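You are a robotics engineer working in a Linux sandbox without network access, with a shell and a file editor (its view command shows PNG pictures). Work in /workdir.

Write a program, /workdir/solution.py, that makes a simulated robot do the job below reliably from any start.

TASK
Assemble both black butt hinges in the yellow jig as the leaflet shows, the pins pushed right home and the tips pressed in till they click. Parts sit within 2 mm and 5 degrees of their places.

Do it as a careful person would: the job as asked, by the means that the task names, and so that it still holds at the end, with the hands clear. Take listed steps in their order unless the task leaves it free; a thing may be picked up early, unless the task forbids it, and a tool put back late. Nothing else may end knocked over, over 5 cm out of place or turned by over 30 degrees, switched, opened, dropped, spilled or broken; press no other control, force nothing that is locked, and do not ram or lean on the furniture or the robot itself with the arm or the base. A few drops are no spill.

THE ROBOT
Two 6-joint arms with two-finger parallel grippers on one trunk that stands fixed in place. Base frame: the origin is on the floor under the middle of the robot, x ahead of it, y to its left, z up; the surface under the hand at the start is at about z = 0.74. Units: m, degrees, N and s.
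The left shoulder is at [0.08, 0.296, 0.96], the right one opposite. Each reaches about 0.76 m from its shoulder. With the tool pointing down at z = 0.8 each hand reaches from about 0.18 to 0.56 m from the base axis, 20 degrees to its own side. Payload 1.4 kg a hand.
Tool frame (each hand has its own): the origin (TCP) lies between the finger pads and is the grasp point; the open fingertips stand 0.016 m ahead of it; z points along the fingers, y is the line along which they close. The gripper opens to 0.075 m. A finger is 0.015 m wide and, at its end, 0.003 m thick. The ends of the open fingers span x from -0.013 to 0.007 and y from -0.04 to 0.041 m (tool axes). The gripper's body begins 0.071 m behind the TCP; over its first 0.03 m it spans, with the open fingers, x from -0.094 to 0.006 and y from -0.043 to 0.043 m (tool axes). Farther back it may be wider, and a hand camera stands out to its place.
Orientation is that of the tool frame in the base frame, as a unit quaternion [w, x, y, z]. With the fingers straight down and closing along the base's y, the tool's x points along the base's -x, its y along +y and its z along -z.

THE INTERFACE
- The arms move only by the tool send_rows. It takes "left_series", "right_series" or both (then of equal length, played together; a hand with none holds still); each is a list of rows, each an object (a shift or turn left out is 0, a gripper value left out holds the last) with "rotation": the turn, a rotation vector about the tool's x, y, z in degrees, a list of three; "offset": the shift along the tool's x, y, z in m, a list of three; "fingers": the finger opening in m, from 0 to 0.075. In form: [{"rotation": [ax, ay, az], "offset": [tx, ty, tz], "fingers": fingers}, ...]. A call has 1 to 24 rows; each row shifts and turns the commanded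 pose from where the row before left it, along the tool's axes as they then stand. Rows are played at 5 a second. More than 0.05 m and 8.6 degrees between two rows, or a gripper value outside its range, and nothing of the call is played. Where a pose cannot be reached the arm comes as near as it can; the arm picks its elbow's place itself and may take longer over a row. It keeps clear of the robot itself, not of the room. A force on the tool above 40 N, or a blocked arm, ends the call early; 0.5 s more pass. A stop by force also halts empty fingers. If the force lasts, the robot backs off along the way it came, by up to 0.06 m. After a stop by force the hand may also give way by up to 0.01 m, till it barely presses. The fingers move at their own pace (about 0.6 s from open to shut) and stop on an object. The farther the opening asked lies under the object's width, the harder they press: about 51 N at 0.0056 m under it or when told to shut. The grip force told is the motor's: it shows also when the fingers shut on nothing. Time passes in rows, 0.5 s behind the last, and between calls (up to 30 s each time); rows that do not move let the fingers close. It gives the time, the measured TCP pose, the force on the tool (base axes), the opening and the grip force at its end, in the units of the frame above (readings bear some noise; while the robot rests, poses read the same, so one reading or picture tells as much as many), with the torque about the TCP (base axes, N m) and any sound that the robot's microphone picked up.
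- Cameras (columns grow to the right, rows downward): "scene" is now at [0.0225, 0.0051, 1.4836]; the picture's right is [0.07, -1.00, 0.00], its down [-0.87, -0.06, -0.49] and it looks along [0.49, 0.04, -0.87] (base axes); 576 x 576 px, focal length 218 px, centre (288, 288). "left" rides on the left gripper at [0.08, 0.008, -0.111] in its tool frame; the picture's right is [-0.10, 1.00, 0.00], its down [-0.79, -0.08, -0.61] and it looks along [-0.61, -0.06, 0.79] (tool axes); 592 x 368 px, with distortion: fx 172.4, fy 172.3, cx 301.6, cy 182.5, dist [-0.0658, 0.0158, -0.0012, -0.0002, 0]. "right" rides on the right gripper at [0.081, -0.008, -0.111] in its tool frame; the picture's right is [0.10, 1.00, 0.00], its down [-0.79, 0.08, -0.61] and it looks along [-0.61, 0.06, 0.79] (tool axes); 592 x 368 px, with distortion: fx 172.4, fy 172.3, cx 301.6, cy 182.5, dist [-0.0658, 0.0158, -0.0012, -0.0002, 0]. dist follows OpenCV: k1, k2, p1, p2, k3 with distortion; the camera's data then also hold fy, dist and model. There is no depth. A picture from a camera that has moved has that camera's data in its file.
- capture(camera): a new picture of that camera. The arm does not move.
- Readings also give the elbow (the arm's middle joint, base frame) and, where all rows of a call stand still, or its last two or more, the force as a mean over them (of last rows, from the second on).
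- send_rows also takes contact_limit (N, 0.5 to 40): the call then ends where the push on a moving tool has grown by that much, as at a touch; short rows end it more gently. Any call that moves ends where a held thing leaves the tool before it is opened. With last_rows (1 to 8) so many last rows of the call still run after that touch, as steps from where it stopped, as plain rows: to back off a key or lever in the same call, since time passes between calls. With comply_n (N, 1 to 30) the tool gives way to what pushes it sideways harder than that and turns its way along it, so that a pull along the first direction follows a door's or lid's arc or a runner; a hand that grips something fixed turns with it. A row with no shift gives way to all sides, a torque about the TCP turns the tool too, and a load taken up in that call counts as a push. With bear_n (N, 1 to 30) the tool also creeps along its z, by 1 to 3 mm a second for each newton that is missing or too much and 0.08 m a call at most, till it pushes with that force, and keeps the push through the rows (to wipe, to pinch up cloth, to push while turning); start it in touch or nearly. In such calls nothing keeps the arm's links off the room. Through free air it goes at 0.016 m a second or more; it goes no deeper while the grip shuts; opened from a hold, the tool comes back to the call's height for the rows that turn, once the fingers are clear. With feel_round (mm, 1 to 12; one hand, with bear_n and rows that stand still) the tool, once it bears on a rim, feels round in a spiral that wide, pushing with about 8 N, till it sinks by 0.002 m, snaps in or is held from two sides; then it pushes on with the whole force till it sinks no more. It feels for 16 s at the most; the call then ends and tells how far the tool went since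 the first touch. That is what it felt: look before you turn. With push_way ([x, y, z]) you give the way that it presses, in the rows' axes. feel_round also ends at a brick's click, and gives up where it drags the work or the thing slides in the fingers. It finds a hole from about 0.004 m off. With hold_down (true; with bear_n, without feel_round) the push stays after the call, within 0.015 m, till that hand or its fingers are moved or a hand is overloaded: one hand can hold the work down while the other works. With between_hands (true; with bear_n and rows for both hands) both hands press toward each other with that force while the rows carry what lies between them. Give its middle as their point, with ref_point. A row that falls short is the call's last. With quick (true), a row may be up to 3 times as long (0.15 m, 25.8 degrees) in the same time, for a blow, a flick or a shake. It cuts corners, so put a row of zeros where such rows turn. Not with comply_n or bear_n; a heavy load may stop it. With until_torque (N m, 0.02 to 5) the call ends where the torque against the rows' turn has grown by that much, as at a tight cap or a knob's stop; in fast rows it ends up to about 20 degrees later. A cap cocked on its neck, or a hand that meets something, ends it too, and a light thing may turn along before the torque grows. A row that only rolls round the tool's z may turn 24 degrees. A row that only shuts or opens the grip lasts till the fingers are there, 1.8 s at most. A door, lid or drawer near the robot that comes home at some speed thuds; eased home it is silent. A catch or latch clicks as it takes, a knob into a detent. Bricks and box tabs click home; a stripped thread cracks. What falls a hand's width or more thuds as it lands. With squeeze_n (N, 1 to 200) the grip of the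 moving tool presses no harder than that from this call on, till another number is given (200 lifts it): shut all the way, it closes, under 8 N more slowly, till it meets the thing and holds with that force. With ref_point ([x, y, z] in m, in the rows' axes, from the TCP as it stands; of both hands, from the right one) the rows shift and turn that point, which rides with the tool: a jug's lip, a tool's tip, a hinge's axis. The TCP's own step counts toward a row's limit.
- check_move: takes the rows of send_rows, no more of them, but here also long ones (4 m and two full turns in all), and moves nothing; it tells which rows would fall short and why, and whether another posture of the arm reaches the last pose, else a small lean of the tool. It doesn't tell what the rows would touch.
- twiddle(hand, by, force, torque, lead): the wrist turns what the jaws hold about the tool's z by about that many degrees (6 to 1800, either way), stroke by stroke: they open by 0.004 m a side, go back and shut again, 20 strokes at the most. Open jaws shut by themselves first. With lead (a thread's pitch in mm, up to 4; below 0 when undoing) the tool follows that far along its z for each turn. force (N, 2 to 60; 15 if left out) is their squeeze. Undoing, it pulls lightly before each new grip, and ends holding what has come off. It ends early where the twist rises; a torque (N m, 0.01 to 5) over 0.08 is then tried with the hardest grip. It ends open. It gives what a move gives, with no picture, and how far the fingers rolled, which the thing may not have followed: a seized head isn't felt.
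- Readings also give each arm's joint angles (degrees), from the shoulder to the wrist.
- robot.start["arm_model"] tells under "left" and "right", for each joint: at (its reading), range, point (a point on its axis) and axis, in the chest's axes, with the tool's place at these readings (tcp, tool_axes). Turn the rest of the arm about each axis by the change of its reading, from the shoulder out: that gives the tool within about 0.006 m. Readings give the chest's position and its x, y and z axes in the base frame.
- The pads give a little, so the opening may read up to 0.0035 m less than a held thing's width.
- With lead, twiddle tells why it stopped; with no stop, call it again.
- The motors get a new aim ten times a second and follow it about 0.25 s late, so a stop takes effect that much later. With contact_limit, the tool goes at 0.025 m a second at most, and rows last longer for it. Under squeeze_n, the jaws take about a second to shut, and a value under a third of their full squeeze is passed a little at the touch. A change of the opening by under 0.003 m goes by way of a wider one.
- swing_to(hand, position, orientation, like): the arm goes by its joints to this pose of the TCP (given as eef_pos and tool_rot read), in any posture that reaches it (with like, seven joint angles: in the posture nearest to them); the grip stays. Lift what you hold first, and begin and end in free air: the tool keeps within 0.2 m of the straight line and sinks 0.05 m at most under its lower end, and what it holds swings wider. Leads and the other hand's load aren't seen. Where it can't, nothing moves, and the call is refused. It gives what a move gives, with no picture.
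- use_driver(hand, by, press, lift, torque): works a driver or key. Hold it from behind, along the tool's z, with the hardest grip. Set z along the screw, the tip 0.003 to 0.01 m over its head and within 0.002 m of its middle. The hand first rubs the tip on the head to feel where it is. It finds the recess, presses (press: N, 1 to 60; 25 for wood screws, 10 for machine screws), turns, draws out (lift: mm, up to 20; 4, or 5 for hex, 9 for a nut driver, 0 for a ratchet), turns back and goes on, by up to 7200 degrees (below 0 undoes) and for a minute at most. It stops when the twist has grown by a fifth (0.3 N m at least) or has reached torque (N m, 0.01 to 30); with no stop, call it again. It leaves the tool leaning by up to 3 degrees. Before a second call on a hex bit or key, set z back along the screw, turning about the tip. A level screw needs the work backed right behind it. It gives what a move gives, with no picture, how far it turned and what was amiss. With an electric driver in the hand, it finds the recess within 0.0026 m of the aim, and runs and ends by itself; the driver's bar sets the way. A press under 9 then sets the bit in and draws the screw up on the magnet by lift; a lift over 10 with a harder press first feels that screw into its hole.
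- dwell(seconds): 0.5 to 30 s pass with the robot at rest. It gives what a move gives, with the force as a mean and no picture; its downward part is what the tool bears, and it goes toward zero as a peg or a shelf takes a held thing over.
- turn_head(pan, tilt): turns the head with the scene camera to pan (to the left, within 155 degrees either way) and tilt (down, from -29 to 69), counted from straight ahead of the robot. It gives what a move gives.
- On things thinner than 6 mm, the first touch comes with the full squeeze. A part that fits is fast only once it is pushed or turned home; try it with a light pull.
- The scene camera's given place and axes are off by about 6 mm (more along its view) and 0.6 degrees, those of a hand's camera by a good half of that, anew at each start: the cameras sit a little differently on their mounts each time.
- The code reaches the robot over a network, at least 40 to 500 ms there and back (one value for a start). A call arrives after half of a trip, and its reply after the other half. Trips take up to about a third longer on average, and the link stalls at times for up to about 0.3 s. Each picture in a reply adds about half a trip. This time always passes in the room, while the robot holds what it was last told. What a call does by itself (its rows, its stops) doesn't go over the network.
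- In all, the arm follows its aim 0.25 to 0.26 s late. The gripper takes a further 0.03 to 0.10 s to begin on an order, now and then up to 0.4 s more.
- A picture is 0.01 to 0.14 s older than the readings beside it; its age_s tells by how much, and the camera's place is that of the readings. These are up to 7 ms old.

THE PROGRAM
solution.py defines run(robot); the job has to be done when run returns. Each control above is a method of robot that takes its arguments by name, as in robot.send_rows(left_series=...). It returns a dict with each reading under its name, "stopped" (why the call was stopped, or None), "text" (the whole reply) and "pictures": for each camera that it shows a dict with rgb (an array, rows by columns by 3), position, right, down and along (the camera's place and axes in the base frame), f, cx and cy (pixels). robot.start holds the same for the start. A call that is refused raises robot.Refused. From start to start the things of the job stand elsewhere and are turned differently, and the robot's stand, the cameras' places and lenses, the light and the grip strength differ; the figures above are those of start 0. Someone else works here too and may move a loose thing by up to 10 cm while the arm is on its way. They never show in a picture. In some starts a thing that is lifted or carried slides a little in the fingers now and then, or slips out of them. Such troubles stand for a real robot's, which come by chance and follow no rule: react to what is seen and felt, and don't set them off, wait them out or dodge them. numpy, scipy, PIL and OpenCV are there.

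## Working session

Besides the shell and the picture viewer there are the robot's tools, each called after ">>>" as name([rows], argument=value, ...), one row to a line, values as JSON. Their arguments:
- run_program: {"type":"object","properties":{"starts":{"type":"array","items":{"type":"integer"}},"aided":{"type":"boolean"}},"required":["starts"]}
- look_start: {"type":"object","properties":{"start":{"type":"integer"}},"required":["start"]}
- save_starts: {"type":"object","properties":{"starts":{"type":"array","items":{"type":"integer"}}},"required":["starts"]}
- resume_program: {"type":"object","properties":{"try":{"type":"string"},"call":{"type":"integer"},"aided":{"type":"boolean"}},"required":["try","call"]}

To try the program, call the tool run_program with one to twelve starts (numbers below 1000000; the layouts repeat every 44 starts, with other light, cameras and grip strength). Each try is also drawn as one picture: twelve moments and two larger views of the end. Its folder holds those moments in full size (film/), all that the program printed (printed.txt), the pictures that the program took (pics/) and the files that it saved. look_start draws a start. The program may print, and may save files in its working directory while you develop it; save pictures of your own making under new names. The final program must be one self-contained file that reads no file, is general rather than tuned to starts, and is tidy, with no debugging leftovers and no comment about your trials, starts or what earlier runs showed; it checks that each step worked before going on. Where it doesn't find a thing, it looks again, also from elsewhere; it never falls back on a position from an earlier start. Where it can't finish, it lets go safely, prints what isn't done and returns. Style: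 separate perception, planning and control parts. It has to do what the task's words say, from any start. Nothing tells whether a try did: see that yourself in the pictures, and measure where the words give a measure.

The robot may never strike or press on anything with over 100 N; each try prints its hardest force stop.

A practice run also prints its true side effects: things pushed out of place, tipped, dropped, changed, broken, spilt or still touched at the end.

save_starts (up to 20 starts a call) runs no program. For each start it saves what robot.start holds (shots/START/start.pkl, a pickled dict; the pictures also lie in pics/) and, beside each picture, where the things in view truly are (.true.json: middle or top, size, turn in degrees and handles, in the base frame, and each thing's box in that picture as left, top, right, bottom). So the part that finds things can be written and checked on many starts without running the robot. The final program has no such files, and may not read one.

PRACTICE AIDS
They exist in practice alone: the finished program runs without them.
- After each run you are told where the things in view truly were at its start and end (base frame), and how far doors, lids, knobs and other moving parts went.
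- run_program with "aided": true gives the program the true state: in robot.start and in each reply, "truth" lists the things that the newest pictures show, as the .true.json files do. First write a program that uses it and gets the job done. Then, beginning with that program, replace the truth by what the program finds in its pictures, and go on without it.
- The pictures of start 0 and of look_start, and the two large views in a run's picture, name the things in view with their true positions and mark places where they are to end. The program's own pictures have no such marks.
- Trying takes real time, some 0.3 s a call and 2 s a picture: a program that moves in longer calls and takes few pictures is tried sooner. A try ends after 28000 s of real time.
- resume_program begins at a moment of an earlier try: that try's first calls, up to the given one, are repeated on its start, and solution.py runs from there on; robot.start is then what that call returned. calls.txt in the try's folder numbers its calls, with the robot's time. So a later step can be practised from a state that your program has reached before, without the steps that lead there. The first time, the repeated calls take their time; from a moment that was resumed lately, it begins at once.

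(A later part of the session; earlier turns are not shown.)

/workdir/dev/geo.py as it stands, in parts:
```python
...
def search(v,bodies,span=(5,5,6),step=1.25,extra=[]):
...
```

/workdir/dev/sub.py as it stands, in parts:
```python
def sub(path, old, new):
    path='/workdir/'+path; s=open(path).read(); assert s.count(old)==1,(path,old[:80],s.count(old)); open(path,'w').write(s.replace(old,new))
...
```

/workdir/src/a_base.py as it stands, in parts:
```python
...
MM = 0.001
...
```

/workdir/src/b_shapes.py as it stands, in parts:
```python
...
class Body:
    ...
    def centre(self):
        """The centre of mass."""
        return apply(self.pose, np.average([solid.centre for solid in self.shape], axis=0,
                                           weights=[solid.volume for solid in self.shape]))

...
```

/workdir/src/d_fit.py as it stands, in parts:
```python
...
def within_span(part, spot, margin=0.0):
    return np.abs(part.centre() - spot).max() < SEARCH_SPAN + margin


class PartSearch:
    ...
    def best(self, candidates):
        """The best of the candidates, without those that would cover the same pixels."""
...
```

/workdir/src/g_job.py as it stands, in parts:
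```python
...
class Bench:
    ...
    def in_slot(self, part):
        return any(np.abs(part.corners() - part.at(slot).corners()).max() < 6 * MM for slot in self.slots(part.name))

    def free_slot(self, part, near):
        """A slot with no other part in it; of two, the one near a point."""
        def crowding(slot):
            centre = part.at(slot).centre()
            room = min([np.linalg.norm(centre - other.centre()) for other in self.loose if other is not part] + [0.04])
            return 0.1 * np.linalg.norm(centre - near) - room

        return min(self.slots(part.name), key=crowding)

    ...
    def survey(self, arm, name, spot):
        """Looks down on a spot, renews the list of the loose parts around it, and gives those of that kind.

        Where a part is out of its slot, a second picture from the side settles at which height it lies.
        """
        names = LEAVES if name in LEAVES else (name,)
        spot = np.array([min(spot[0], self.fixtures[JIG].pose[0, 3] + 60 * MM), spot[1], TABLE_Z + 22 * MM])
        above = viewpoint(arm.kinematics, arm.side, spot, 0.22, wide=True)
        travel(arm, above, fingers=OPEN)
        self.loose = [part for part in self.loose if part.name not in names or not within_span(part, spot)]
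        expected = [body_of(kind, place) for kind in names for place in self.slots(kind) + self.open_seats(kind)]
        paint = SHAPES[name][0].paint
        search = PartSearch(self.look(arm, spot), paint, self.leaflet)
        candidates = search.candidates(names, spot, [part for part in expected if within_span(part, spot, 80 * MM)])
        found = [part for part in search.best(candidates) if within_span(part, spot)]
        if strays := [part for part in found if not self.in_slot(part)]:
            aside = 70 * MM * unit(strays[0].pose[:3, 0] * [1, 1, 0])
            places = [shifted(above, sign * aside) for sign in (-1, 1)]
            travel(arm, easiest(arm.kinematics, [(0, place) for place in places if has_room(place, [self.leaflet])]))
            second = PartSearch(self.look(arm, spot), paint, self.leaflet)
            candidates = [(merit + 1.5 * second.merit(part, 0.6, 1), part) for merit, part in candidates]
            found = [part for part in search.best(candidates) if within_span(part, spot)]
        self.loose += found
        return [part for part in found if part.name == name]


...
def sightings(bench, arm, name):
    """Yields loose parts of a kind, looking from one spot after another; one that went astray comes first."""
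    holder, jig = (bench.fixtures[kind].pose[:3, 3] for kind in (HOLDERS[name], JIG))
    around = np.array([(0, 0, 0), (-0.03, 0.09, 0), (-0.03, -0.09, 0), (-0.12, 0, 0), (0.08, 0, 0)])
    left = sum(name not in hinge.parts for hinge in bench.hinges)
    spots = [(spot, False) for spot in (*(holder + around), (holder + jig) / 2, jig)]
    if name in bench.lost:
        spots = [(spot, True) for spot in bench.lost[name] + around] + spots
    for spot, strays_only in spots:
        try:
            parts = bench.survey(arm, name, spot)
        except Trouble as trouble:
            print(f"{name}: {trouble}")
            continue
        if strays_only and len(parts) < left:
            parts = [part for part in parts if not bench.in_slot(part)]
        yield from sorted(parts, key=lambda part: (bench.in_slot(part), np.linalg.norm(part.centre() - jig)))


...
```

```bash
cd /workdir; cat dev/full.py dev/build.py; cat runs/035_start403/notes.txt | cut -c1-220 | head -120; ls runs/*/log.pkl | wc -l; ls runs/035_start403 runs/029_start403
```

```text
_run, _feed, _head_gap, _press, _sway, _plan, _survey, _point, _for_part = run, Arm.feed, head_gap, Arm.press, Arm.sway, plan_transfer, Bench.survey, with_point_seen, Hands.for_part
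MAXT = 5
class Abort(Exception): pass
def feed(self, goal, way, till, slack, steer):
    n = self.robot.n; ok = _feed(self, goal, way, till, slack, steer)
    say(f'   feed {ok} c{n}-{self.robot.n} short {self.short(goal, way) / MM:.1f} till {till / MM:.1f} miss', fmt(twist_between(goal, self.tool) * U), 'F', fmt(self.force), 'lead', fmt(twist_between(self.reading, self.command) * U, 0))
    if not ok and self.short(goal, way) > till + 2.5 * MM: SUM.append(f'{self.short(goal, way) / MM:.0f}!')
    return ok
def trace(self, n, goal):
    err = self.error.predict(self.angles, self.travel)[0]; out = []
    for c in CALLS[n:]:
        r = c[3]
        if f'{self.name}_eef_pos' in r:
            out.append(fmt((np.array(r[f'{self.name}_eef_pos']) + err[:3] - goal[:3, 3]) * 1000) + 'F' + fmt(r[f'{self.name}_force'], 0) + (str(r.get('heard') or '')))
            if r.get('heard'): SUM.append(f'{r["heard"]}{abs(r[self.name + "_force"][1]):.0f}')
    return ' '.join(out)
def press(self, goal, *a, **k):
    n = len(CALLS); ok = _press(self, goal, *a, **k); say('   press', ok, trace(self, n, goal)); SUM.append('P'); return ok
def sway(self, goal, *a, **k):
    n = len(CALLS); ok = _sway(self, goal, *a, **k); say('   sway', ok, trace(self, n, goal)); SUM.append('sway' + '-+'[int(ok)]); return ok
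def head_gap(*a):
    g = _head_gap(*a); say(f'   gap {g / MM:.2f}'); SUM.append(f'g{g / MM:.1f}'); return g
_holes = hole_offsets
def hole_offsets(p, leaf):
    o = _holes(p, leaf); say('   holes', leaf.name[:3], ' '.join(fmt(x[:2] * 1000) if np.isfinite(x[0]) else '-' for x in o)); return o
def with_point_seen(view, pin):
    p = _point(view, pin); d = (apply(p, PIN_LENGTH * Y) - apply(pin.pose, PIN_LENGTH * Y)) * 1000
    if d.any(): say('   point', fmt(d)); SUM.append(f'pt{d[2]:.0f}')
    return p
def plan_transfer(kin, sides, part, seat, obstacles):
    t0 = time.process_time(); plan = _plan(kin, sides, part, seat, obstacles)
    if not plan: say('   no plan', sides); SUM.append('noplan'); return plan
    grip, arrival = plan; z = grip[:3, 2]; z2 = (inverse(seat) @ arrival @ grip)[:3, 2]
    t = f'(s{np.arcsin(abs(z[1])) / DEG:.0f} l{np.arctan2(z[0], -z[2]) / DEG:.0f}>{np.arctan2(z2[0], -z2[2]) / DEG:.0f})'
    if part.name == LEAF2: SUM.append(t)
    say('   plan', t, sides, 'grip', fmt(grip[:3, 3] * 1000), f'strain {kin.strain(part.pose @ grip):.1f} {kin.strain(arrival @ grip):.1f} {time.process_time() - t0:.1f}s'); return plan
def survey(self, arm, name, point):
    t0 = time.process_time(); parts = _survey(self, arm, name, point)
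    for b in parts:
        say('   see', b.name, fmt(b.centre() * 1000), 'yaw', round(heading(b.pose) / DEG, 1), 'tilt', round(np.arccos(min(b.pose[2, 2], 1)) / DEG, 1), self.in_slot(b), truth_of(self, arm.robot, b), f'{time.process_time() - t0:.1f}s')
        if not self.in_slot(b): SUM.append('stray')
    if not parts: SUM.append('none')
    return parts
def for_part(self, name):
    checkpoint(self.bench, self); say(f'=== {name} c{self.left.robot.n} t={self.left.robot.t}'); SUM.append('|' + {LEAF3: '3', LEAF2: '2'}.get(name, name[0]))
    if sum(s.startswith('<') for s in SUM) > MAXT or self.left.robot.n > 1300: raise Abort()
    return _for_part(self, name)
_print = print
def say(*a): NOTES.append(' '.join(map(str, a)))
def print(*a):
    say('>>', *a); t = ' '.join(map(str, a))
    if 'left the tool' in t: t = 'SLIP' if not t.startswith('   !!') else '   **'
    SUM.append('<' + t[-300:].split('leaf: ')[-1].split('pin: ')[-1].split('tip: ')[-1] + '>') if not t.startswith(('   **', '   !!')) else None
Arm.feed, Arm.press, Arm.sway, Bench.survey, Hands.for_part = feed, press, sway, survey, for_part
@guarded
def _go(robot):
    try:
        if 'BLOB' in globals(): finish(*restore(robot, BLOB))
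        else: _run(robot)
    except Abort: SUM.append('ABORT')
def run(robot):
    _go(robot); open('notes.txt', 'w').write('\n'.join(NOTES) + '\n'); _print(' '.join(SUM), f'calls={len(CALLS)} t={CALLS[-1][3].get("t")}')
# usage: build.py [experiment.py [run_dir checkpoint]] | final
import sys, base64, zlib; sys.path.insert(0,'/workdir/dev')
from lib import *
s=source()
if sys.argv[1]!='final':
    s+=open('/workdir/dev/harness.py').read()
    if len(sys.argv)>2:
        blob=pickle.load(open(sys.argv[2]+'/log.pkl','rb'))['states'][sys.argv[3]]
        st=pickle.loads(blob)
        s+='\nimport base64, zlib\nBLOB=zlib.decompress(base64.b64decode(%r))\n'%base64.b64encode(zlib.compress(blob)).decode()
    s+='\n'+open(sys.argv[1]).read()
open('/workdir/solution.py','w').write(s); compile(s,'solution.py','exec'); print(len(s))
=== three-knuckle leaf c5 t=3.4
L0 c7 survey l surprise[-22.6 -6.5 3.5 -0.7 -2.8 3.4] sup 0.90/250 0.3s
   see three-knuckle leaf [573.9 255.3 761.2] yaw 0.6 tilt 0.0 True  TRUE[47 233 24] err[0.1 -6.9 0.5] tilt90 z[0.758, 0.771] 4.4s
   see three-knuckle leaf [572.3 389.8 761.2] yaw 0.3 tilt 0.0 True  TRUE[47 367 24] err[-0.8 -6.3 0.5] tilt90 z[0.758, 0.771] 4.4s
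   plan (s25 l28>28) [1] grip [-5.4 4.0 10.1] strain 0.0 0.0 0.8s
L1 c9 take l surprise[-3.7 -2.2 1.5 0.1 -1.2 0.2] sup 0.99/281 0.93/92 moved[-0.4 0.8 -0.0 0.0 0.0 0.2] TRUE[47 233 24] err[-0.3 -6.0 0.5] tilt90 z[0.758, 0.771] 0.1s
L2 c11 take l surprise[-0.4 -0.6 -0.3 0.1 -0.2 -0.1] sup 0.97/256 0.90/83 moved[-0.2 -0.5 -0.0 0.0 0.0 -0.1] TRUE[47 233 24] err[-0.5 -6.6 0.5] tilt90 z[0.758, 0.771] 0.2s
L3 c13 take l surprise[-0.6 1.8 -0.0 -0.1 -0.2 0.3] sup 0.98/249 0.81/87 moved[-0.2 -0.1 -0.0 -0.0 0.0 0.1] TRUE[47 233 24] err[-0.7 -6.6 0.5] tilt90 z[0.758, 0.771] 0.2s
L4 c20 take l surprise[0.1 1.2 -1.1 0.1 0.3 0.1] sup 0.98/194 0.81/80 slid[0.1 -0.6 -0.4 -0.2 0.6 0.0] TRUE[49 234 59] err[0.1 -7.1 -0.4] tilt90 z[0.792, 0.806] 0.1s
L5 c22 approaches l surprise[-0.4 7.1 -1.9 0.3 -0.2 -0.1] sup 0.79/949 0.94/81 slid[-0.1 -0.0 0.1 0.1 0.2 -0.1] injig[-3.1 10.1 24.7 0.7 0.4 -0.5] TRUE[72 10 55] err[-0.5 -0.1 0.0] tilt89 z[0.788, 0.802] 0.4s
L6 c25 approaches l surprise[0.3 1.7 -1.3 0.1 -0.0 0.0] sup 0.82/1053 0.94/79 slid[0.0 0.0 -0.0 0.0 -0.0 -0.0] injig[0.3 0.4 19.7 0.1 -0.2 0.1] TRUE[75 1 50] err[-0.1 -0.6 0.3] tilt90 z[0.783, 0.797] 0.6s
L7 c28 approaches l surprise[-0.0 0.6 0.1 -0.0 -0.1 0.2] sup 0.81/1042 0.95/80 slid[0.1 0.0 0.0 -0.1 -0.0 -0.0] injig[-1.1 0.6 14.3 0.1 0.2 0.0] TRUE[73 1 45] err[0.5 -0.4 -0.3] tilt90 z[0.778, 0.791] 0.5s
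   feed True c29-34 short 0.0 till 0.5 miss [0.3 -0.5 0.0 -0.0 0.2 0.1] F [-1.3 0.8 -1.0] lead [6 -3 6 -1 -2 -0]
L8 c42 check_leaves l surprise[0.0 1.7 -1.2 0.2 -0.0 -0.2] sup 0.66/924 0.4s
   holes thr [-0.2 -0.5] [-0.5 -0.2] [-0.2 -0.5] [-0.3 -0.0]
=== two-knuckle leaf c42 t=55.6
L9 c44 survey l surprise[0.3 -4.3 -0.5 0.2 0.1 -0.2] sup 0.93/191 0.1s
   see two-knuckle leaf [495.3 254.3 761.1] yaw 0.6 tilt 0.0 True  TRUE[-36 233 24] err[0.6 -7.4 0.5] tilt90 z[0.758, 0.771] 4.5s
   see two-knuckle leaf [494.3 388.7 761.1] yaw 0.3 tilt 0.0 True  TRUE[-36 367 24] err[0.3 -7.0 0.5] tilt90 z[0.758, 0.771] 4.5s
   plan (s30 l4>20) [1] grip [-1.0 24.0 13.9] strain 0.0 0.4 0.7s
L10 c46 take l surprise[-0.2 -2.9 -0.6 0.2 -0.4 0.1] sup 0.96/294 0.84/67 moved[0.0 0.6 0.0 0.0 -0.0 -0.0] TRUE[-36 233 24] err[0.6 -6.8 0.5] tilt90 z[0.758, 0.771] 0.2s
L11 c48 take l surprise[-0.3 -0.7 -0.5 0.0 -0.0 -0.1] sup 0.98/318 0.93/54 moved[-0.0 -0.1 -0.0 0.0 0.0 0.1] TRUE[-36 233 24] err[0.6 -7.0 0.5] tilt90 z[0.758, 0.771] 0.2s
L12 c56 take l surprise[-0.6 -0.6 -0.3 -0.0 -0.1 -0.0] sup 0.97/266 0.93/49 moved[-0.2 -0.5 0.0 0.0 0.0 -0.1] TRUE[-36 233 24] err[0.4 -7.4 0.5] tilt90 z[0.758, 0.771] 0.2s
L13 c61 take l surprise[-0.1 -0.0 -0.2 -0.0 0.1 0.0] sup 0.97/238 0.92/40 slid[0.0 -0.3 0.1 0.5 0.1 -0.1] TRUE[-37 233 55] err[0.6 -6.4 -0.0] tilt90 z[0.788, 0.801] 0.2s
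L14 c64 approaches l surprise[0.5 3.1 -0.6 0.3 -0.0 0.0] sup 0.75/774 0.92/24 slid[-0.0 0.2 0.1 -0.1 -0.0 0.0] injig[-4.2 6.2 37.7 0.7 -15.4 -0.0] TRUE[37 5 64] err[-0.3 1.3 0.3] tilt90 z[0.791, 0.816] 0.4s
L15 c68 approaches l surprise[0.2 0.8 -0.7 0.0 0.1 -0.0] sup 0.81/847 0.94/30 slid[0.1 -0.1 0.0 0.1 0.1 -0.0] injig[-2.7 0.0 28.6 0.1 -15.6 -0.1] TRUE[38 -1 55] err[0.3 1.0 0.2] tilt90 z[0.782, 0.807] 0.4s
L16 c74 approaches l surprise[-0.2 -0.5 -0.2 0.1 0.0 0.1] sup 0.79/838 0.93/30 slid[0.0 0.0 0.0 0.1 0.0 -0.0] injig[-1.6 -0.2 26.3 0.2 -16.0 0.0] TRUE[39 -1 52] err[0.4 0.8 0.8] tilt90 z[0.78, 0.804] 0.4s
   feed False c74-82 short 3.2 till 0.5 miss [1.0 -1.4 3.2 -0.4 -0.5 -0.0] F [-2.1 0.1 2.8] lead [1 0 -10 0 -0 -0]
   sway True [2.6 1.1 3.7]F[1 0 4] [2.6 1.6 3.0]F[-3 0 3] [2.9 2.5 2.9]F[-4 0 5] [2.9 2.9 2.9]F[-1 -2 5] [2.8 4.6 -0.6]F[-0 -2 2] [0.8 -0.5 -0.0]F[-2 0 0]
   feed True c88-88 short -0.0 till 0.5 miss [0.8 -0.5 -0.0 -0.2 -0.4 0.0] F [-2.3 0.0 0.3] lead [1 -1 -6 -0 -0 -0]
L17 c95 check_leaves l surprise[0.5 0.6 0.1 -0.0 0.0 0.0] sup 0.66/803 0.4s
   holes thr [0.4 -0.5] [0.5 -0.0] [0.4 -0.4] [0.3 0.1]
   holes two [-0.1 -0.3] [0.0 -0.1] [-0.3 -0.5] [-0.3 0.2]
=== pin c95 t=125.0
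L18 c98 survey r surprise[-18.6 -2.4 16.0 0.5 -2.9 2.0] sup 0.58/125 0.2s
L19 c100 survey r surprise[-1.8 1.4 -4.2 0.4 -0.5 0.3] sup 0.67/98 0.1s
   see pin [513.1 -320.8 764.3] yaw 0.3 tilt 0.0 True  TRUE[-19 -332 24] err[-0.9 -0.2 0.3] tilt90 z[0.758, 0.771] 3.0s
   see pin [561.4 -320.7 764.1] yaw 1.1 tilt 0.0 True  TRUE[29 -332 24] err[-0.8 -0.4 0.1] tilt90 z[0.758, 0.771] 3.0s
   plan (s30 l4>28) [-1] grip [-0.5 -13.1 7.8] strain 0.0 0.0 0.8s
L20 c102 take r surprise[-7.1 2.2 -10.7 -1.6 -2.5 0.2] sup 0.81/93 0.69/36 moved[-0.6 4.6 0.0 -0.0 -0.0 1.0] TRUE[-19 -332 24] err[-2.1 4.3 0.3] tilt90 z[0.758, 0.771] 0.1s
L21 c104 take r surprise[-2.0 -0.2 -1.9 -0.3 -0.7 0.1] sup 0.70/92 0.84/31 moved[-0.2 0.2 0.0 -0.0 0.0 -0.5] TRUE[-19 -332 24] err[-1.9 4.5 0.3] tilt90 z[0.758, 0.771] 0.1s
L22 c106 take r surprise[-1.5 -1.0 -0.8 0.1 -0.4 -0.3] sup 0.70/82 0.79/32 moved[-0.2 -0.1 -0.0 -0.0 0.0 -0.4] TRUE[-19 -332 24] err[-1.8 4.4 0.3] tilt90 z[0.758, 0.771] 0.1s
L23 c117 take r surprise[0.5 0.6 -1.2 -0.2 -0.2 -0.0] sup 0.88/97 0.66/16 slid[-0.0 0.0 0.0 -0.0 -0.0 -0.3] TRUE[-20 -332 60] err[-2.1 5.3 -0.9] tilt90 z[0.793, 0.807] 0.1s
L24 c119 insert_pin r surprise[-5.8 -0.4 -2.6 0.0 -0.8 0.3] sup 0.52/398 0.59/14 slid[0.0 -0.0 0.0 -0.0 0.0 0.0] injig[-6.6 -107.6 35.2 0.0 -24.5 0.4] TRUE[48 -72 68] err[0.2 2.4 -2.3] tilt90 z[0.799, 0.817] 0.9s
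L25 c122 approaches r surprise[-1.1 4.0 -0.9 -0.0 0.1 0.3] sup 0.34/242 0.25/16 slid[0.0 -0.0 -0.0 0.0 0.0 -0.0] injig[-2.8 -148.3 31.3 0.1 -23.4 0.3] TRUE[51 -114 65] err[1.0 3.7 -3.1] tilt90 z[0.796, 0.814] 0.7s
L26 c125 approaches r surprise[-0.7 0.2 1.0 -0.1 -0.0 0.6] sup 0.36/147 0.60/15 slid[0.0 -0.0 0.0 0.0 0.0 0.0] injig[0.5 -148.9 2.0 0.1 -24.3 0.5] TRUE[55 -115 34] err[0.1 4.1 -1.5] tilt90 z[0.765, 0.783] 0.7s
   point [-0.2 -0.0 0.4]
L27 c132 approaches r surprise[1.5 -2.1 2.1 -0.6 -0.1 0.1] sup 0.37/142 0.55/14 slid[0.0 0.0 0.0 -0.0 0.0 -0.0] injig[0.5 -148.7 -0.3 -0.7 -23.5 -0.0] TRUE[54 -112 30] err[1.6 1.3 -0.3] tilt90 z[0.762, 0.778] 0.6s
   point [-0.2 0.0 0.4]
L28 c134 approaches r surprise[-0.0 -0.2 -0.1 -0.2 0.1 0.1] sup 0.34/149 0.61/16 slid[-0.0 0.0 -0.0 0.0 0.0 0.0] injig[0.7 -146.3 -0.1 0.0 -23.9 -0.1] TRUE[55 -111 31] err[0.8 2.7 -0.6] tilt90 z[0.763, 0.78] 0.6s
   feed True c134-138 short 82.6 till 83.0 miss [-0.0 -82.6 1.1 -0.3 0.2 -0.1] F [-2.1 -0.7 -1.9] lead [5 5 4 1 -1 0]
   feed True c138-143 short 49.8 till 52.0 miss [-0.3 -49.8 -0.4 0.2 0.2 -0.0] F [-1.5 -1.0 0.0] lead [6 5 6 1 -2 0]
L29 c148 grip_anew r surprise[-2.2 2.1 -0.9 -0.1 0.0 0.0] sup 0.35/265 0.33/22 moved[0.1 -3.8 -0.1 0.0 0.0 -0.0] injig[0.4 -103.9 -0.1 0.0 -24.0 -0.0] TRUE[54 -65 30] err[1.4 -0.9 0.4] tilt91 z[0.76, 0.779] 1.1s
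   feed True c151-163 short 3.3 till 4.0 miss [-0.3 -3.3 2.3 -0.1 0.5 -0.1] F [-7.3 -3.7 3.9] lead [6 7 -4 1 -2 0]
   press True [-0.9 -1.5 3.1]F[-4 -4 4] [-0.7 4.8 3.7]F[-1 -6 4] [-1.7 6.1 3.2]F[-5 -11 5] [0.2 1.7 2.6]F[-3 -2 4]
L30 c173 measure_head r surprise[-4.2 -4.0 -1.5 1.0 -0.8 -0.3] sup 0.64/719 0.5s
   gap -0.32
=== tip c173 t=224.3
L31 c176 survey l surprise[3.5 2.6 -0.0 0.6 -0.7 -0.9] sup 0.94/99 0.1s
L32 c178 survey l surprise[1.6 2.1 0.5 -0.0 -0.2 0.0] sup 0.92/91 0.1s
   see tip [397.6 296.8 763.3] yaw 1.3 tilt 0.0 True  TRUE[-135 266 23] err[3.0 0.1 0.3] tilt90 z[0.757, 0.77] 3.8s
   see tip [397.9 240.6 763.3] yaw 0.1 tilt 0.0 True  TRUE[-135 210 23] err[3.0 -0.0 0.3] tilt90 z[0.757, 0.77] 3.8s
   see tip [534.9 419.7 764.4] yaw -82.3 tilt 0.0 False  TRUE[-135 266 23] err[138.5 124.4 1.4] tilt90 z[0.757, 0.77] 3.8s
   no plan [1]
   plan (s30 l0>0) [1, -1] grip [0.0 5.3 12.3] strain 0.0 0.0 6.5s
L33 c180 take l surprise[-3.2 -2.7 0.1 -0.3 -0.4 0.0] sup 0.93/386 0.12/14 moved[2.1 -5.9 0.0 0.0 -0.0 -1.0] 0.2s
>> far hinge, tip: the tip is not where it was
=== tip c182 t=250.4
L34 c184 survey l surprise[-2.5 -1.3 0.6 0.0 -0.1 0.3] sup 0.98/231 0.1s
L35 c186 survey l surprise[-0.8 -1.8 -0.7 -0.2 -0.1 -0.2] sup 0.96/169 0.1s
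L36 c188 survey l surprise[-0.6 -1.1 0.0 0.1 0.0 0.4] sup 0.97/214 0.1s
L37 c190 survey l surprise[-0.1 -2.7 -1.1 -0.1 -0.1 0.0] sup 0.91/178 0.1s
L38 c192 survey l surprise[0.4 -2.1 -0.0 -0.0 -0.3 0.1] sup 0.93/123 0.1s
   see tip [396.4 286.5 759.4] yaw 6.2 tilt 22.2 False  TRUE[-135 266 23] err[1.9 -10.0 -4.5] tilt90 z[0.757, 0.77] 4.0s
   plan (s30 l0>24) [1] grip [0.0 16.6 7.8] strain 0.0 0.0 0.7s
L39 c194 take l surprise[5.5 5.3 0.2 0.2 -0.8 -0.4] sup 0.88/61 0.47/16 moved[0.7 5.5 -1.0 0.1 0.5 -1.2] TRUE[-135 266 23] err[2.7 -4.5 -5.5] tilt90 z[0.757, 0.77] 0.1s
L40 c197 take l surprise[1.2 1.0 -0.3 -0.0 -0.2 -0.2] sup 0.81/56 0.45/17 moved[0.1 0.0 0.1 -0.1 0.1 -0.2] TRUE[-135 266 23] err[2.8 -4.4 -5.5] tilt90 z[0.757, 0.77] 0.1s
L41 c199 take l surprise[0.2 0.5 -0.2 -0.3 -0.1 0.0] sup 0.87/56 0.45/18 moved[-0.2 -0.2 0.3 -0.2 0.0 -0.1] TRUE[-135 266 23] err[2.6 -4.6 -5.2] tilt90 z[0.757, 0.77] 0.1s
L42 c205 take l surprise[0.5 0.5 0.4 -0.0 -0.4 -0.1] sup 0.93/64 0.65/7 slid[-0.4 1.0 -2.6 0.0 0.0 -0.0] TRUE[-137 266 65] err[2.7 -3.9 -8.8] tilt90 z[0.798, 0.812] 0.3s
L43 c207 approaches l surprise[0.6 2.3 0.6 0.3 0.2 -0.2] sup 0.68/521 0.49/7 slid[0.0 0.0 -0.1 0.0 0.0 0.0] injig[0.2 68.8 33.4 0.4 -23.9 0.1] TRUE[53 81 69] err[2.2 -7.2 -5.1] tilt109 z[0.797, 0.821] 1.2s
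L44 c210 approaches l surprise[-0.1 0.7 0.2 0.4 -0.2 0.1] sup 0.71/479 0.39/5 slid[0.0 0.0 0.0 -0.0 -0.0 0.0] injig[-0.2 64.6 -0.8 0.1 -24.3 0.0] TRUE[52 77 35] err[2.8 -7.4 -5.3] tilt110 z[0.762, 0.787] 0.4s
L45 c212 approaches l surprise[0.2 0.4 0.1 -0.0 -0.0 0.0] sup 0.76/499 0.48/6 slid[0.0 0.0 0.0 -0.0 -0.0 -0.0] injig[-0.2 60.6 -0.1 0.0 -24.0 -0.1] TRUE[52 73 35] err[2.8 -7.4 -4.6] tilt110 z[0.763, 0.788] 0.5s
   feed True c212-215 short 0.5 till 2.0 miss [-0.6 0.5 -0.1 -0.1 -0.0 -0.1] F [-1.7 0.9 0.0] lead [2 1 -1 0 0 1]
   press True [-0.6 -4.4 1.6]F[-1 3 1] [-1.4 -6.1 2.5]F[2 6 1] [-2.4 -7.5 1.7]F[-4 10 0] [-2.7 -8.9 2.5]F[-0 11 1] [-3.4 -10.3 2.7]F[-3 15 1] [0.7 -1.3 0.3]F[2 0 -0]
   feed True c221-224 short -1.5 till 0.0 miss [-0.9 1.5 -3.6 0.2 0.3 0.4] F [1.0 -0.2 -0.5] lead [3 2 4 -0 -0 -0]
L46 c231 approaches l surprise[-0.9 -2.1 0.0 0.0 0.0 -0.3] sup 0.72/539 0.49/7 slid[0.0 0.0 -0.1 -0.0 -0.0 -0.0] injig[-0.2 63.4 30.6 -0.3 -24.0 -0.2] TRUE[52 76 66] err[2.8 -7.6 -5.0] tilt110 z[0.794, 0.818] 1.2s
L47 c235 approaches l surprise[0.1 0.2 0.2 0.2 -0.0 0.0] sup 0.71/470 0.31/6 slid[-0.0 -0.0 0.0 0.0 0.0 0.0] injig[-0.7 66.0 -1.1 0.2 -23.9 0.0] TRUE[52 79 34] err[2.3 -8.0 -4.6] tilt109 z[0.762, 0.787] 0.5s
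L48 c240 approaches l surprise[0.4 1.7 -0.2 0.0 -0.1 0.3] sup 0.78/505 0.48/7 slid[0.0 0.0 0.0 -0.0 0.0 0.0] injig[1.1 61.4 0.3 0.1 -24.1 0.2] TRUE[54 74 36] err[2.0 -7.6 -5.2] tilt109 z[0.763, 0.788] 0.4s
   feed True c241-244 short 0.6 till 2.0 miss [-0.2 0.6 0.1 -0.2 -0.3 -0.1] F [-1.1 0.5 -0.6] lead [2 1 -1 0 0 0]
   press True [-0.8 -5.2 1.4]F[-1 3 0] [-1.1 -6.6 2.2]F[1 6 0] [-1.4 -7.8 2.0]F[0 9 0] [-1.9 -9.0 2.2]F[-1 11 1] [-2.0 -10.4 2.4]F[-2 14 1] [-0.2 -0.6 0.6]F[2 -0 0]
   feed True c250-253 short -0.4 till 0.0 miss [-0.1 0.4 -2.9 0.2 0.1 -0.0] F [1.1 -0.6 0.1] lead [2 3 2 -0 -0 0]
L49 c260 approaches l surprise[-0.7 -1.9 0.2 -0.0 0.0 -0.2] sup 0.68/546 0.49/7 slid[0.0 0.0 -0.0 -0.1 -0.0 -0.0] injig[-0.7 63.6 30.8 -0.2 -23.8 -0.2] TRUE[52 76 66] err[2.3 -7.4 -4.7] tilt109 z[0.794, 0.819] 1.6s
L50 c263 approaches l surprise[0.5 1.6 -0.6 0.2 -0.1 0.1] sup 0.74/483 0.37/5 slid[0.0 0.0 -0.0 -0.0 0.0 -0.0] injig[0.8 64.6 -0.7 -0.1 -24.4 0.1] TRUE[53 77 35] err[2.8 -7.4 -5.2] tilt110 z[0.762, 0.787] 0.4s
L51 c266 approaches l surprise[0.3 1.2 0.7 -0.0 0.0 -0.0] sup 0.80/503 0.46/7 slid[0.0 0.0 0.0 0.0 -0.0 0.0] injig[1.1 61.4 0.2 -0.2 -24.3 0.2] TRUE[53 74 36] err[3.0 -7.6 -5.3] tilt110 z[0.763, 0.788] 0.4s
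L52 c272 approaches l surprise[-0.0 0.1 -0.3 -0.0 -0.0 0.0] sup 0.76/502 0.40/6 slid[-0.0 -0.0 0.0 -0.0 0.0 -0.0] injig[0.5 59.4 -2.3 0.1 -24.1 -0.0] TRUE[53 72 33] err[2.5 -7.6 -4.8] tilt109 z[0.761, 0.786] 0.4s
L53 c276 approaches l surprise[-0.2 -0.1 0.0 0.0 -0.1 0.0] sup 0.81/502 0.47/6 slid[0.0 0.0 0.0 -0.0 -0.0 -0.0] injig[0.1 59.5 -1.5 0.1 -23.9 0.0] TRUE[53 72 34] err[2.1 -7.5 -5.0] tilt109 z[0.762, 0.786] 0.5s
   feed True c276-279 short 0.5 till 2.0 miss [0.8 0.5 0.4 -0.2 0.1 0.3] F [-2.0 1.4 0.1] lead [1 1 -1 0 -0 0]
   press True [0.7 -4.1 1.4]F[1 4 1] [0.2 -5.6 2.5]F[2 4 -1] [-0.2 -7.0 1.7]F[-2 9 0] [-0.4 -8.4 2.5]F[0 11 1] [-1.0 -9.9 2.4]F[-2 15 3] [-0.4 -0.3 -0.8]F[3 -1 -1]
   feed True c285-288 short -0.8 till 0.0 miss [-0.5 0.8 -3.5 -0.0 0.2 0.3] F [3.7 -1.6 -0.9] lead [3 2 4 0 -0 0]
L54 c294 approaches l surprise[-0.5 -1.0 -0.4 0.0 0.1 -0.0] sup 0.72/530 0.49/7 slid[-0.0 0.0 -0.0 -0.1 -0.0 -0.0] injig[-0.9 65.4 29.4 -0.3 -23.8 -0.1] TRUE[52 78 65] err[2.1 -7.6 -5.1] tilt109 z[0.793, 0.817] 1.3s
L55 c299 approaches l surprise[0.1 0.5 0.0 -0.0 -0.0 0.1] sup 0.72/486 0.37/5 slid[-0.0 0.0 0.0 0.0 -0.0 0.0] injig[0.2 65.6 0.0 0.2 -23.8 0.2] TRUE[53 78 36] err[2.2 -7.4 -5.5] tilt109 z[0.763, 0.788] 0.3s
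L56 c303 approaches l surprise[0.2 0.8 -0.0 -0.1 -0.1 0.2] sup 0.77/516 0.35/7 slid[0.0 0.0 -0.0 0.0 0.0 0.0] injig[0.1 59.7 1.8 -0.1 -24.1 -0.0] TRUE[53 72 37] err[2.1 -7.3 -4.7] tilt109 z[0.765, 0.79] 0.5s
   feed True c303-306 short 1.0 till 2.0 miss [-1.4 1.0 -0.3 -0.2 0.1 -0.2] F [-0.7 1.3 -0.2] lead [2 1 -0 0 0 1]
   press True [-1.7 -4.4 1.1]F[-3 4 0] [-2.3 -5.9 1.1]F[-3 7 2] [-2.6 -7.3 1.5]F[-4 10 2] [-2.4 -8.5 2.8]F[2 10 2] [-3.2 -10.1 2.6]F[-0 14 1] [-1.0 -0.1 0.9]F[-2 0 1]
   feed True c312-315 short -0.7 till 0.0 miss [-1.3 0.7 -4.1 0.3 0.2 0.3] F [-2.2 0.7 0.2] lead [3 3 4 0 -0 -0]
>> far hinge, tip: the tip does not go into its place
L57 c321 put_down l surprise[3.3 3.5 0.1 0.2 -0.3 -0.5] sup 0.96/68 0.33/7 slid[0.0 -0.0 0.1 0.0 -0.0 -0.0] TRUE[-133 278 66] err[3.4 -7.5 -6.5] tilt111 z[0.795, 0.817] 0.6s
L58 c327 put_down l surprise[-0.4 1.7 0.7 -0.5 -0.5 0.1] sup 0.84/73 0.46/7 slid[-0.1 0.0 3.8 -0.1 -0.0 -0.0] TRUE[-133 275 66] err[2.2 -6.5 -2.6] tilt111 z[0.795, 0.817] 0.3s
   feed True c330-334 short -1.0 till 0.5 miss [0.5 -0.4 -1.0 0.1 0.3 -0.0] F [-1.0 0.2 0.9] lead [-2 0 0 0 -0 0]
=== tip c338 t=457.6
L59 c341 survey l surprise[2.7 2.7 0.1 0.4 -0.5 -0.1] sup 0.96/99 0.1s
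   see tip [397.9 240.6 763.3] yaw -0.2 tilt 0.0 True  TRUE[-135 210 23] err[2.9 -0.1 0.3] tilt90 z[0.757, 0.77] 3.5s
   plan (s30 l0>24) [1] grip [0.0 16.6 7.8] strain 0.0 0.0 0.8s
L60 c343 take l surprise[0.6 0.6 0.7 -0.1 -0.0 -0.2] sup 0.95/114 0.92/16 moved[-0.1 1.5 -0.0 0.0 0.0 -0.1] TRUE[-135 210 23] err[2.8 1.4 0.3] tilt90 z[0.757, 0.77] 0.2s
L61 c346 take l surprise[0.8 0.3 -0.3 0.2 -0.1 0.1] sup 0.92/109 0.92/16 moved[-0.0 0.0 0.0 -0.0 0.0 0.1] TRUE[-135 210 23] err[2.8 1.5 0.3] tilt90 z[0.757, 0.77] 0.2s
L62 c349 take l surprise[0.7 1.0 0.1 -0.1 -0.2 -0.1] sup 0.93/106 0.93/18 moved[0.0 0.2 -0.0 -0.0 -0.0 0.2] TRUE[-135 210 23] err[2.8 1.6 0.3] tilt90 z[0.757, 0.77] 0.1s
L63 c355 take l surprise[0.1 1.5 -0.5 -0.2 0.0 0.2] sup 0.93/131 0.72/7 slid[0.0 0.0 1.6 0.4 0.0 -0.0] TRUE[-136 209 60] err[2.9 3.3 0.3] tilt90 z[0.793, 0.806] 0.4s
L64 c357 approaches l surprise[0.6 1.5 0.4 -0.2 0.0 0.1] sup 0.69/526 0.72/7 slid[0.0 0.0 -0.1 0.3 0.0 0.1] injig[0.4 67.2 38.7 0.1 -24.0 -0.2] TRUE[56 70 68] err[-0.5 2.2 1.2] tilt91 z[0.799, 0.816] 0.5s
L65 c364 approaches l surprise[-0.1 1.3 -0.4 0.3 -0.0 0.0] sup 0.72/467 0.27/6 slid[0.0 0.0 0.0 -0.0 -0.0 -0.0] injig[-0.3 64.7 -2.7 0.3 -23.9 0.0] TRUE[55 67 26] err[-0.3 2.7 1.8] tilt91 z[0.757, 0.775] 0.5s
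L66 c367 approaches l surprise[-0.2 -0.5 -0.4 0.1 -0.0 0.0] sup 0.82/498 0.43/7 slid[0.0 0.0 -0.0 0.0 0.0 -0.0] injig[0.5 60.7 -0.2 0.0 -24.0 -0.0] TRUE[56 63 29] err[-0.5 2.7 1.4] tilt91 z[0.76, 0.778] 0.5s
29
runs/029_start403:
calls.txt
film.png
notes.txt
printed.txt
solution.py

runs/035_start403:
calls.txt
film.png
notes.txt
printed.txt
solution.py
```

```bash
cd /workdir; cat dev/sub.py; cat src/f_control.py
```

```text
def sub(path, old, new):
    path='/workdir/'+path; s=open(path).read(); assert s.count(old)==1,(path,old[:80],s.count(old)); open(path,'w').write(s.replace(old,new))
def replace_def(path, start, new, end=None):
    """replace from the line starting with `start` up to the next def/class/comment at the same or lower indent"""
    path='/workdir/'+path; L=open(path).read().split('\n')
    i=[k for k,l in enumerate(L) if l.startswith(start)]; assert len(i)==1,(start,i); i=i[0]
    ind=len(start)-len(start.lstrip()); j=i+1
    while j<len(L) and (not L[j].strip() or len(L[j])-len(L[j].lstrip())>ind): j+=1
    while not L[j-1].strip(): j-=1
    if not new.strip():
        while j<len(L) and not L[j].strip(): j+=1
        L[i:j]=[]
    else: L[i:j]=new.strip('\n').split('\n')
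    open(path,'w').write('\n'.join(L))


# ======================================================================================
# Control: one arm
# ======================================================================================

OPEN = 0.075
JOINT_STIFFNESS = np.array([80, 80, 80, 10, 10, 10])      # N m per radian


class Arm:
    """Moves are given in true poses; the arm turns them into commands for its soft joints."""

    def __init__(self, robot, name):
        self.robot, self.name, self.side = robot, name, 1 if name == "left" else -1
        self.kinematics = Kinematics(robot.start, name)
        self.error = ArmError(self.kinematics)
        self.angles, self.travel = self.kinematics.home, np.zeros(6)
        self.note(robot.start)
        self.command = self.reading
        self.lead = np.zeros(6)     # how far the command lies from the reading in free air
        self.mount = None           # the camera's pose in the tool frame
        self.held = None            # the part in the fingers
        self.hold = None            # its pose in the tool frame
        self.clicks = 0             # how many snaps were heard during this arm's moves

    def note(self, reply):
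        w, x, y, z = reply[f"{self.name}_tool_rot"]
        self.reading = pose(reply[f"{self.name}_eef_pos"], Rotation.from_quat([x, y, z, w]).as_matrix())
        angles = np.radians(reply[f"{self.name}_joint angles"])[self.kinematics.moving]
        self.travel = self.travel + np.abs(angles - self.angles)
        self.angles, self.reply = angles, reply
        self.gap = reply[f"{self.name}_finger_gap"]
        self.force = np.array(reply[f"{self.name}_force"])

    @property
    def tool(self):
        """The best guess of the true tool pose."""
        return twisted(self.reading, self.error.predict(self.angles, self.travel)[0])

    def learn(self, tool, covariance):
        """Takes in where a picture shows the tool to be."""
        self.error.learn(self.angles, self.travel, twist_between(self.reading, tool), covariance)
        self.kinematics.wrist_error = apply(tool - self.reading, self.kinematics.wrist)

    def reading_at(self, goal):
        """What the arm would read at a true pose."""
        reading, angles = twisted(goal, twist_between(self.tool, self.reading)), self.angles
        for _ in range(2):
            angles = self.kinematics.solve(reading, angles)
            if angles is None:
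                raise Trouble(f"a pose is out of the {self.name} arm's reach")
            travel = self.travel + np.abs(angles - self.angles)
            reading = twisted(goal, -self.error.predict(angles, travel)[0])
        return reading

    def call(self, control, **arguments):
        try:
            self.note(getattr(self.robot, control)(**arguments))
        except self.robot.Refused as refusal:
            self.command = twisted(self.reading, self.lead)
            raise Trouble(f"the {self.name} arm refused a move: {refusal}") from refusal
        self.clicks += any(sound in str(self.reply.get("heard")) for sound in ("snap", "click"))
        if stop := self.reply["stopped"] or ("out of reach" in self.reply["text"] and "fell short of a pose"):
            self.command = self.reading
            raise (Blocked if "blocked" in stop else Trouble)(f"the {self.name} arm {stop}")

    def capture(self):
        return Picture(self.robot.capture(camera=self.name)["pictures"][self.name])

    def swing(self, goal):
        x, y, z, w = Rotation.from_matrix(goal[:3, :3]).as_quat()
        self.call("swing_to", hand=self.name, position=goal[:3, 3].tolist(), orientation=[float(v) for v in (w, x, y, z)])
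        self.command = goal

    def play(self, commands, step=25 * MM, fingers=None):
        """Leads the command along straight lines, by at most step a row; a long way ends slowly."""
        rows = []
        for command in commands:
            twist = twist_between(self.command, command)
            count = int(max(np.linalg.norm(twist[:3]) / step, np.linalg.norm(twist[3:]) / (7 * DEG))) + 1
            ease = [0.55, 0.3, 0.15] if step > 10 * MM and count > 1 else [1]
            for share in [1] * (count - 1) + ease:
                following = twisted(self.command, twist * share / count)
                change, self.command = inverse(self.command) @ following, following
                rows.append({"offset": change[:3, 3].tolist(), "rotation": (rot_vector(change[:3, :3]) / DEG).tolist()})
        if fingers is not None:
            rows[0]["fingers"] = float(fingers)
        for first in range(0, len(rows), 24):
            self.call("send_rows", **{f"{self.name}_series": rows[first:first + 24]})

    def move(self, *goals, **options):
        """Goes through true poses."""
        self.play([twisted(self.reading_at(goal), self.lead) for goal in goals], **options)

    def settle(self, goal, within=1.0, tries=5, point=(0, 0, 0)):
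        """Corrects the command till a point of the tool rests within so many mm of its true goal."""
        for _ in range(tries):
            lead = twist_between(self.reading, self.command)
            if np.linalg.norm((lead - self.lead)[:3]) > 32 * MM:
                self.play([twisted(self.reading, self.lead)], step=5 * MM)
                raise Trouble(f"something is in the {self.name} hand's way")
            tool = self.tool
            miss = twist_between(tool, goal)
            if (np.all(np.abs(apply(goal, point) - apply(tool, point)) < np.multiply(within, MM))
                    and np.abs(miss[3:]).max() < max(np.min(within), 0.8) * DEG):
                self.lead = (self.lead + lead) / 2
                return True
            self.play([twisted(self.command, 0.7 * miss)], step=5 * MM)
        return False

    def reach(self, goal, within=1.0, tries=5, point=(0, 0, 0), **options):
        self.move(goal, **options)
        return self.settle(goal, within, tries, point)

    def fingers(self, gap):
        self.play([self.command], fingers=gap)

    def short(self, goal, way):
        """How far the tool still has to go along a way."""
        return (goal[:3, 3] - self.tool[:3, 3]) @ way

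    def feed(self, goal, way, till, slack, steer):
        """Follows a line to till short of its goal; False where the tool falls behind by the slack."""
        lag = 0.0
        while (short := self.short(goal, way)) > till:
            stride = min(slack / 3, 3 * MM + short / 15, short - till + 1.5 * MM)
            aside = twist_between(self.tool, shifted(goal, -short * way))
            self.play([twisted(self.command, steer * aside + np.r_[stride * way, 0, 0, 0])], step=3 * MM)
            lag += stride - (short - self.short(goal, way))
            if lag > slack:
                return False
        return True

    def loaded(self, force, point):
        """The command at which the joints exert that much more force at a point of the tool."""
        tool, jacobian = self.kinematics.forward(self.angles)
        torques = jacobian.T @ np.r_[force, np.cross(tool[:3, :3] @ point, force)]
        angles = self.kinematics.solve(self.command, self.angles)
        if angles is None:
            raise Trouble(f"the {self.name} arm cannot push any harder there")
        before, after = (self.kinematics.forward(angles + share * torques / JOINT_STIFFNESS)[0] for share in (0, 1))
        return twisted(self.command, twist_between(before, after))

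    def press(self, goal, way, point, force, rock=0.0):
        """Raises the push step by step till a force or a click, and takes it back; False where nothing held against it."""
        commands, met, clicks = [self.command], True, self.clicks
        try:
            while met and 3 * len(commands) <= force and self.clicks == clicks:
                commands.append(self.loaded(3 * way, point))
                self.play(commands[-1:], step=5 * MM)
                met = self.short(goal, way) > -(9 + 1.5 * len(commands)) * MM
            if met and rock and self.clicks == clicks:
                across = np.cross(way, Z)
                self.play([shifted(commands[-1], rock * side) for side in (-Z, Z, 2 * across, -2 * across, 0 * Z)],
                          step=3 * MM)
            self.play(commands[-2::-1], step=8 * MM)
        except Blocked:
            self.play(commands[:1], step=3 * MM)
        return met

    def sway(self, goal, way, across):
        """Slides what bears on an edge a little to either side; True once it has sunk past the edge."""
        start, short = self.command, self.short(goal, way)
        for side in np.array([1, -1]) * np.copysign(1, self.short(goal, across)):
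            for _ in range(14):
                if self.short(goal, side * across) < -5 * MM or self.short(goal, way) < short - 1.5 * MM:
                    break
                self.play([self.loaded(0.8 * side * across + 0.1 * way, np.zeros(3))], step=2 * MM)
        self.play([start], step=4 * MM)
        return self.short(goal, way) < short - 1.5 * MM
```

```bash
cd /workdir; rm -rf dev/src_035; cp -r src dev/src_035; cat > /tmp/ed.py <<'EOF'
import sys; sys.path.insert(0,'/workdir/dev')
from sub import *
f='src/g_job.py'
sub(f,'''    def free_slot(self, part, near):''','''    def left(self, name):
        """How many parts of a kind have yet to go in."""
        return sum(name not in hinge.parts for hinge in self.hinges)

    def credible(self, parts, spot):
        """The parts around a spot, without the strays of a kind whose slots hold all that are left of it."""
        parts = [part for part in parts if within_span(part, spot)]
        stowed = [part.name for part in parts if self.in_slot(part)]
        return [part for part in parts
                if self.in_slot(part) or part.name in self.lost or stowed.count(part.name) < self.left(part.name)]

    def free_slot(self, part, near):''')
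sub(f,'''        found = [part for part in search.best(candidates) if within_span(part, spot)]
        if strays''','''        found = self.credible(search.best(candidates), spot)
        if strays''')
sub(f,'''            found = [part for part in search.best(candidates) if within_span(part, spot)]
''','''            found = self.credible(search.best(candidates), spot)
''')
sub(f,'''    left = sum(name not in hinge.parts for hinge in bench.hinges)
''','')
sub(f,'''            parts = bench.survey(arm, name, spot)
''','''            parts = bench.survey(arm, name, spot)
            strays = [part.centre() for part in parts if not bench.in_slot(part)]
            if strays and np.linalg.norm((strays[0] - spot)[:2]) > 80 * MM:
                parts = bench.survey(arm, name, strays[0])
''')
sub(f,'len(parts) < left:','len(parts) < bench.left(name):')
EOF
python3 /tmp/ed.py; python3 dev/build.py dev/full.py; awk 'length>120{print FILENAME": "FNR": "length}' src/*.py
```

```text
103892
src/b_shapes.py: 206: 122
src/d_fit.py: 108: 122
src/d_fit.py: 157: 128
src/d_fit.py: 225: 121
src/e_plan.py: 197: 122
src/e_plan.py: 241: 121
src/f_control.py: 73: 122
src/f_control.py: 146: 123
src/g_job.py: 102: 124
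src/g_job.py: 149: 126
src/g_job.py: 484: 127
src/g_job.py: 515: 124
src/g_job.py: 551: 124
```

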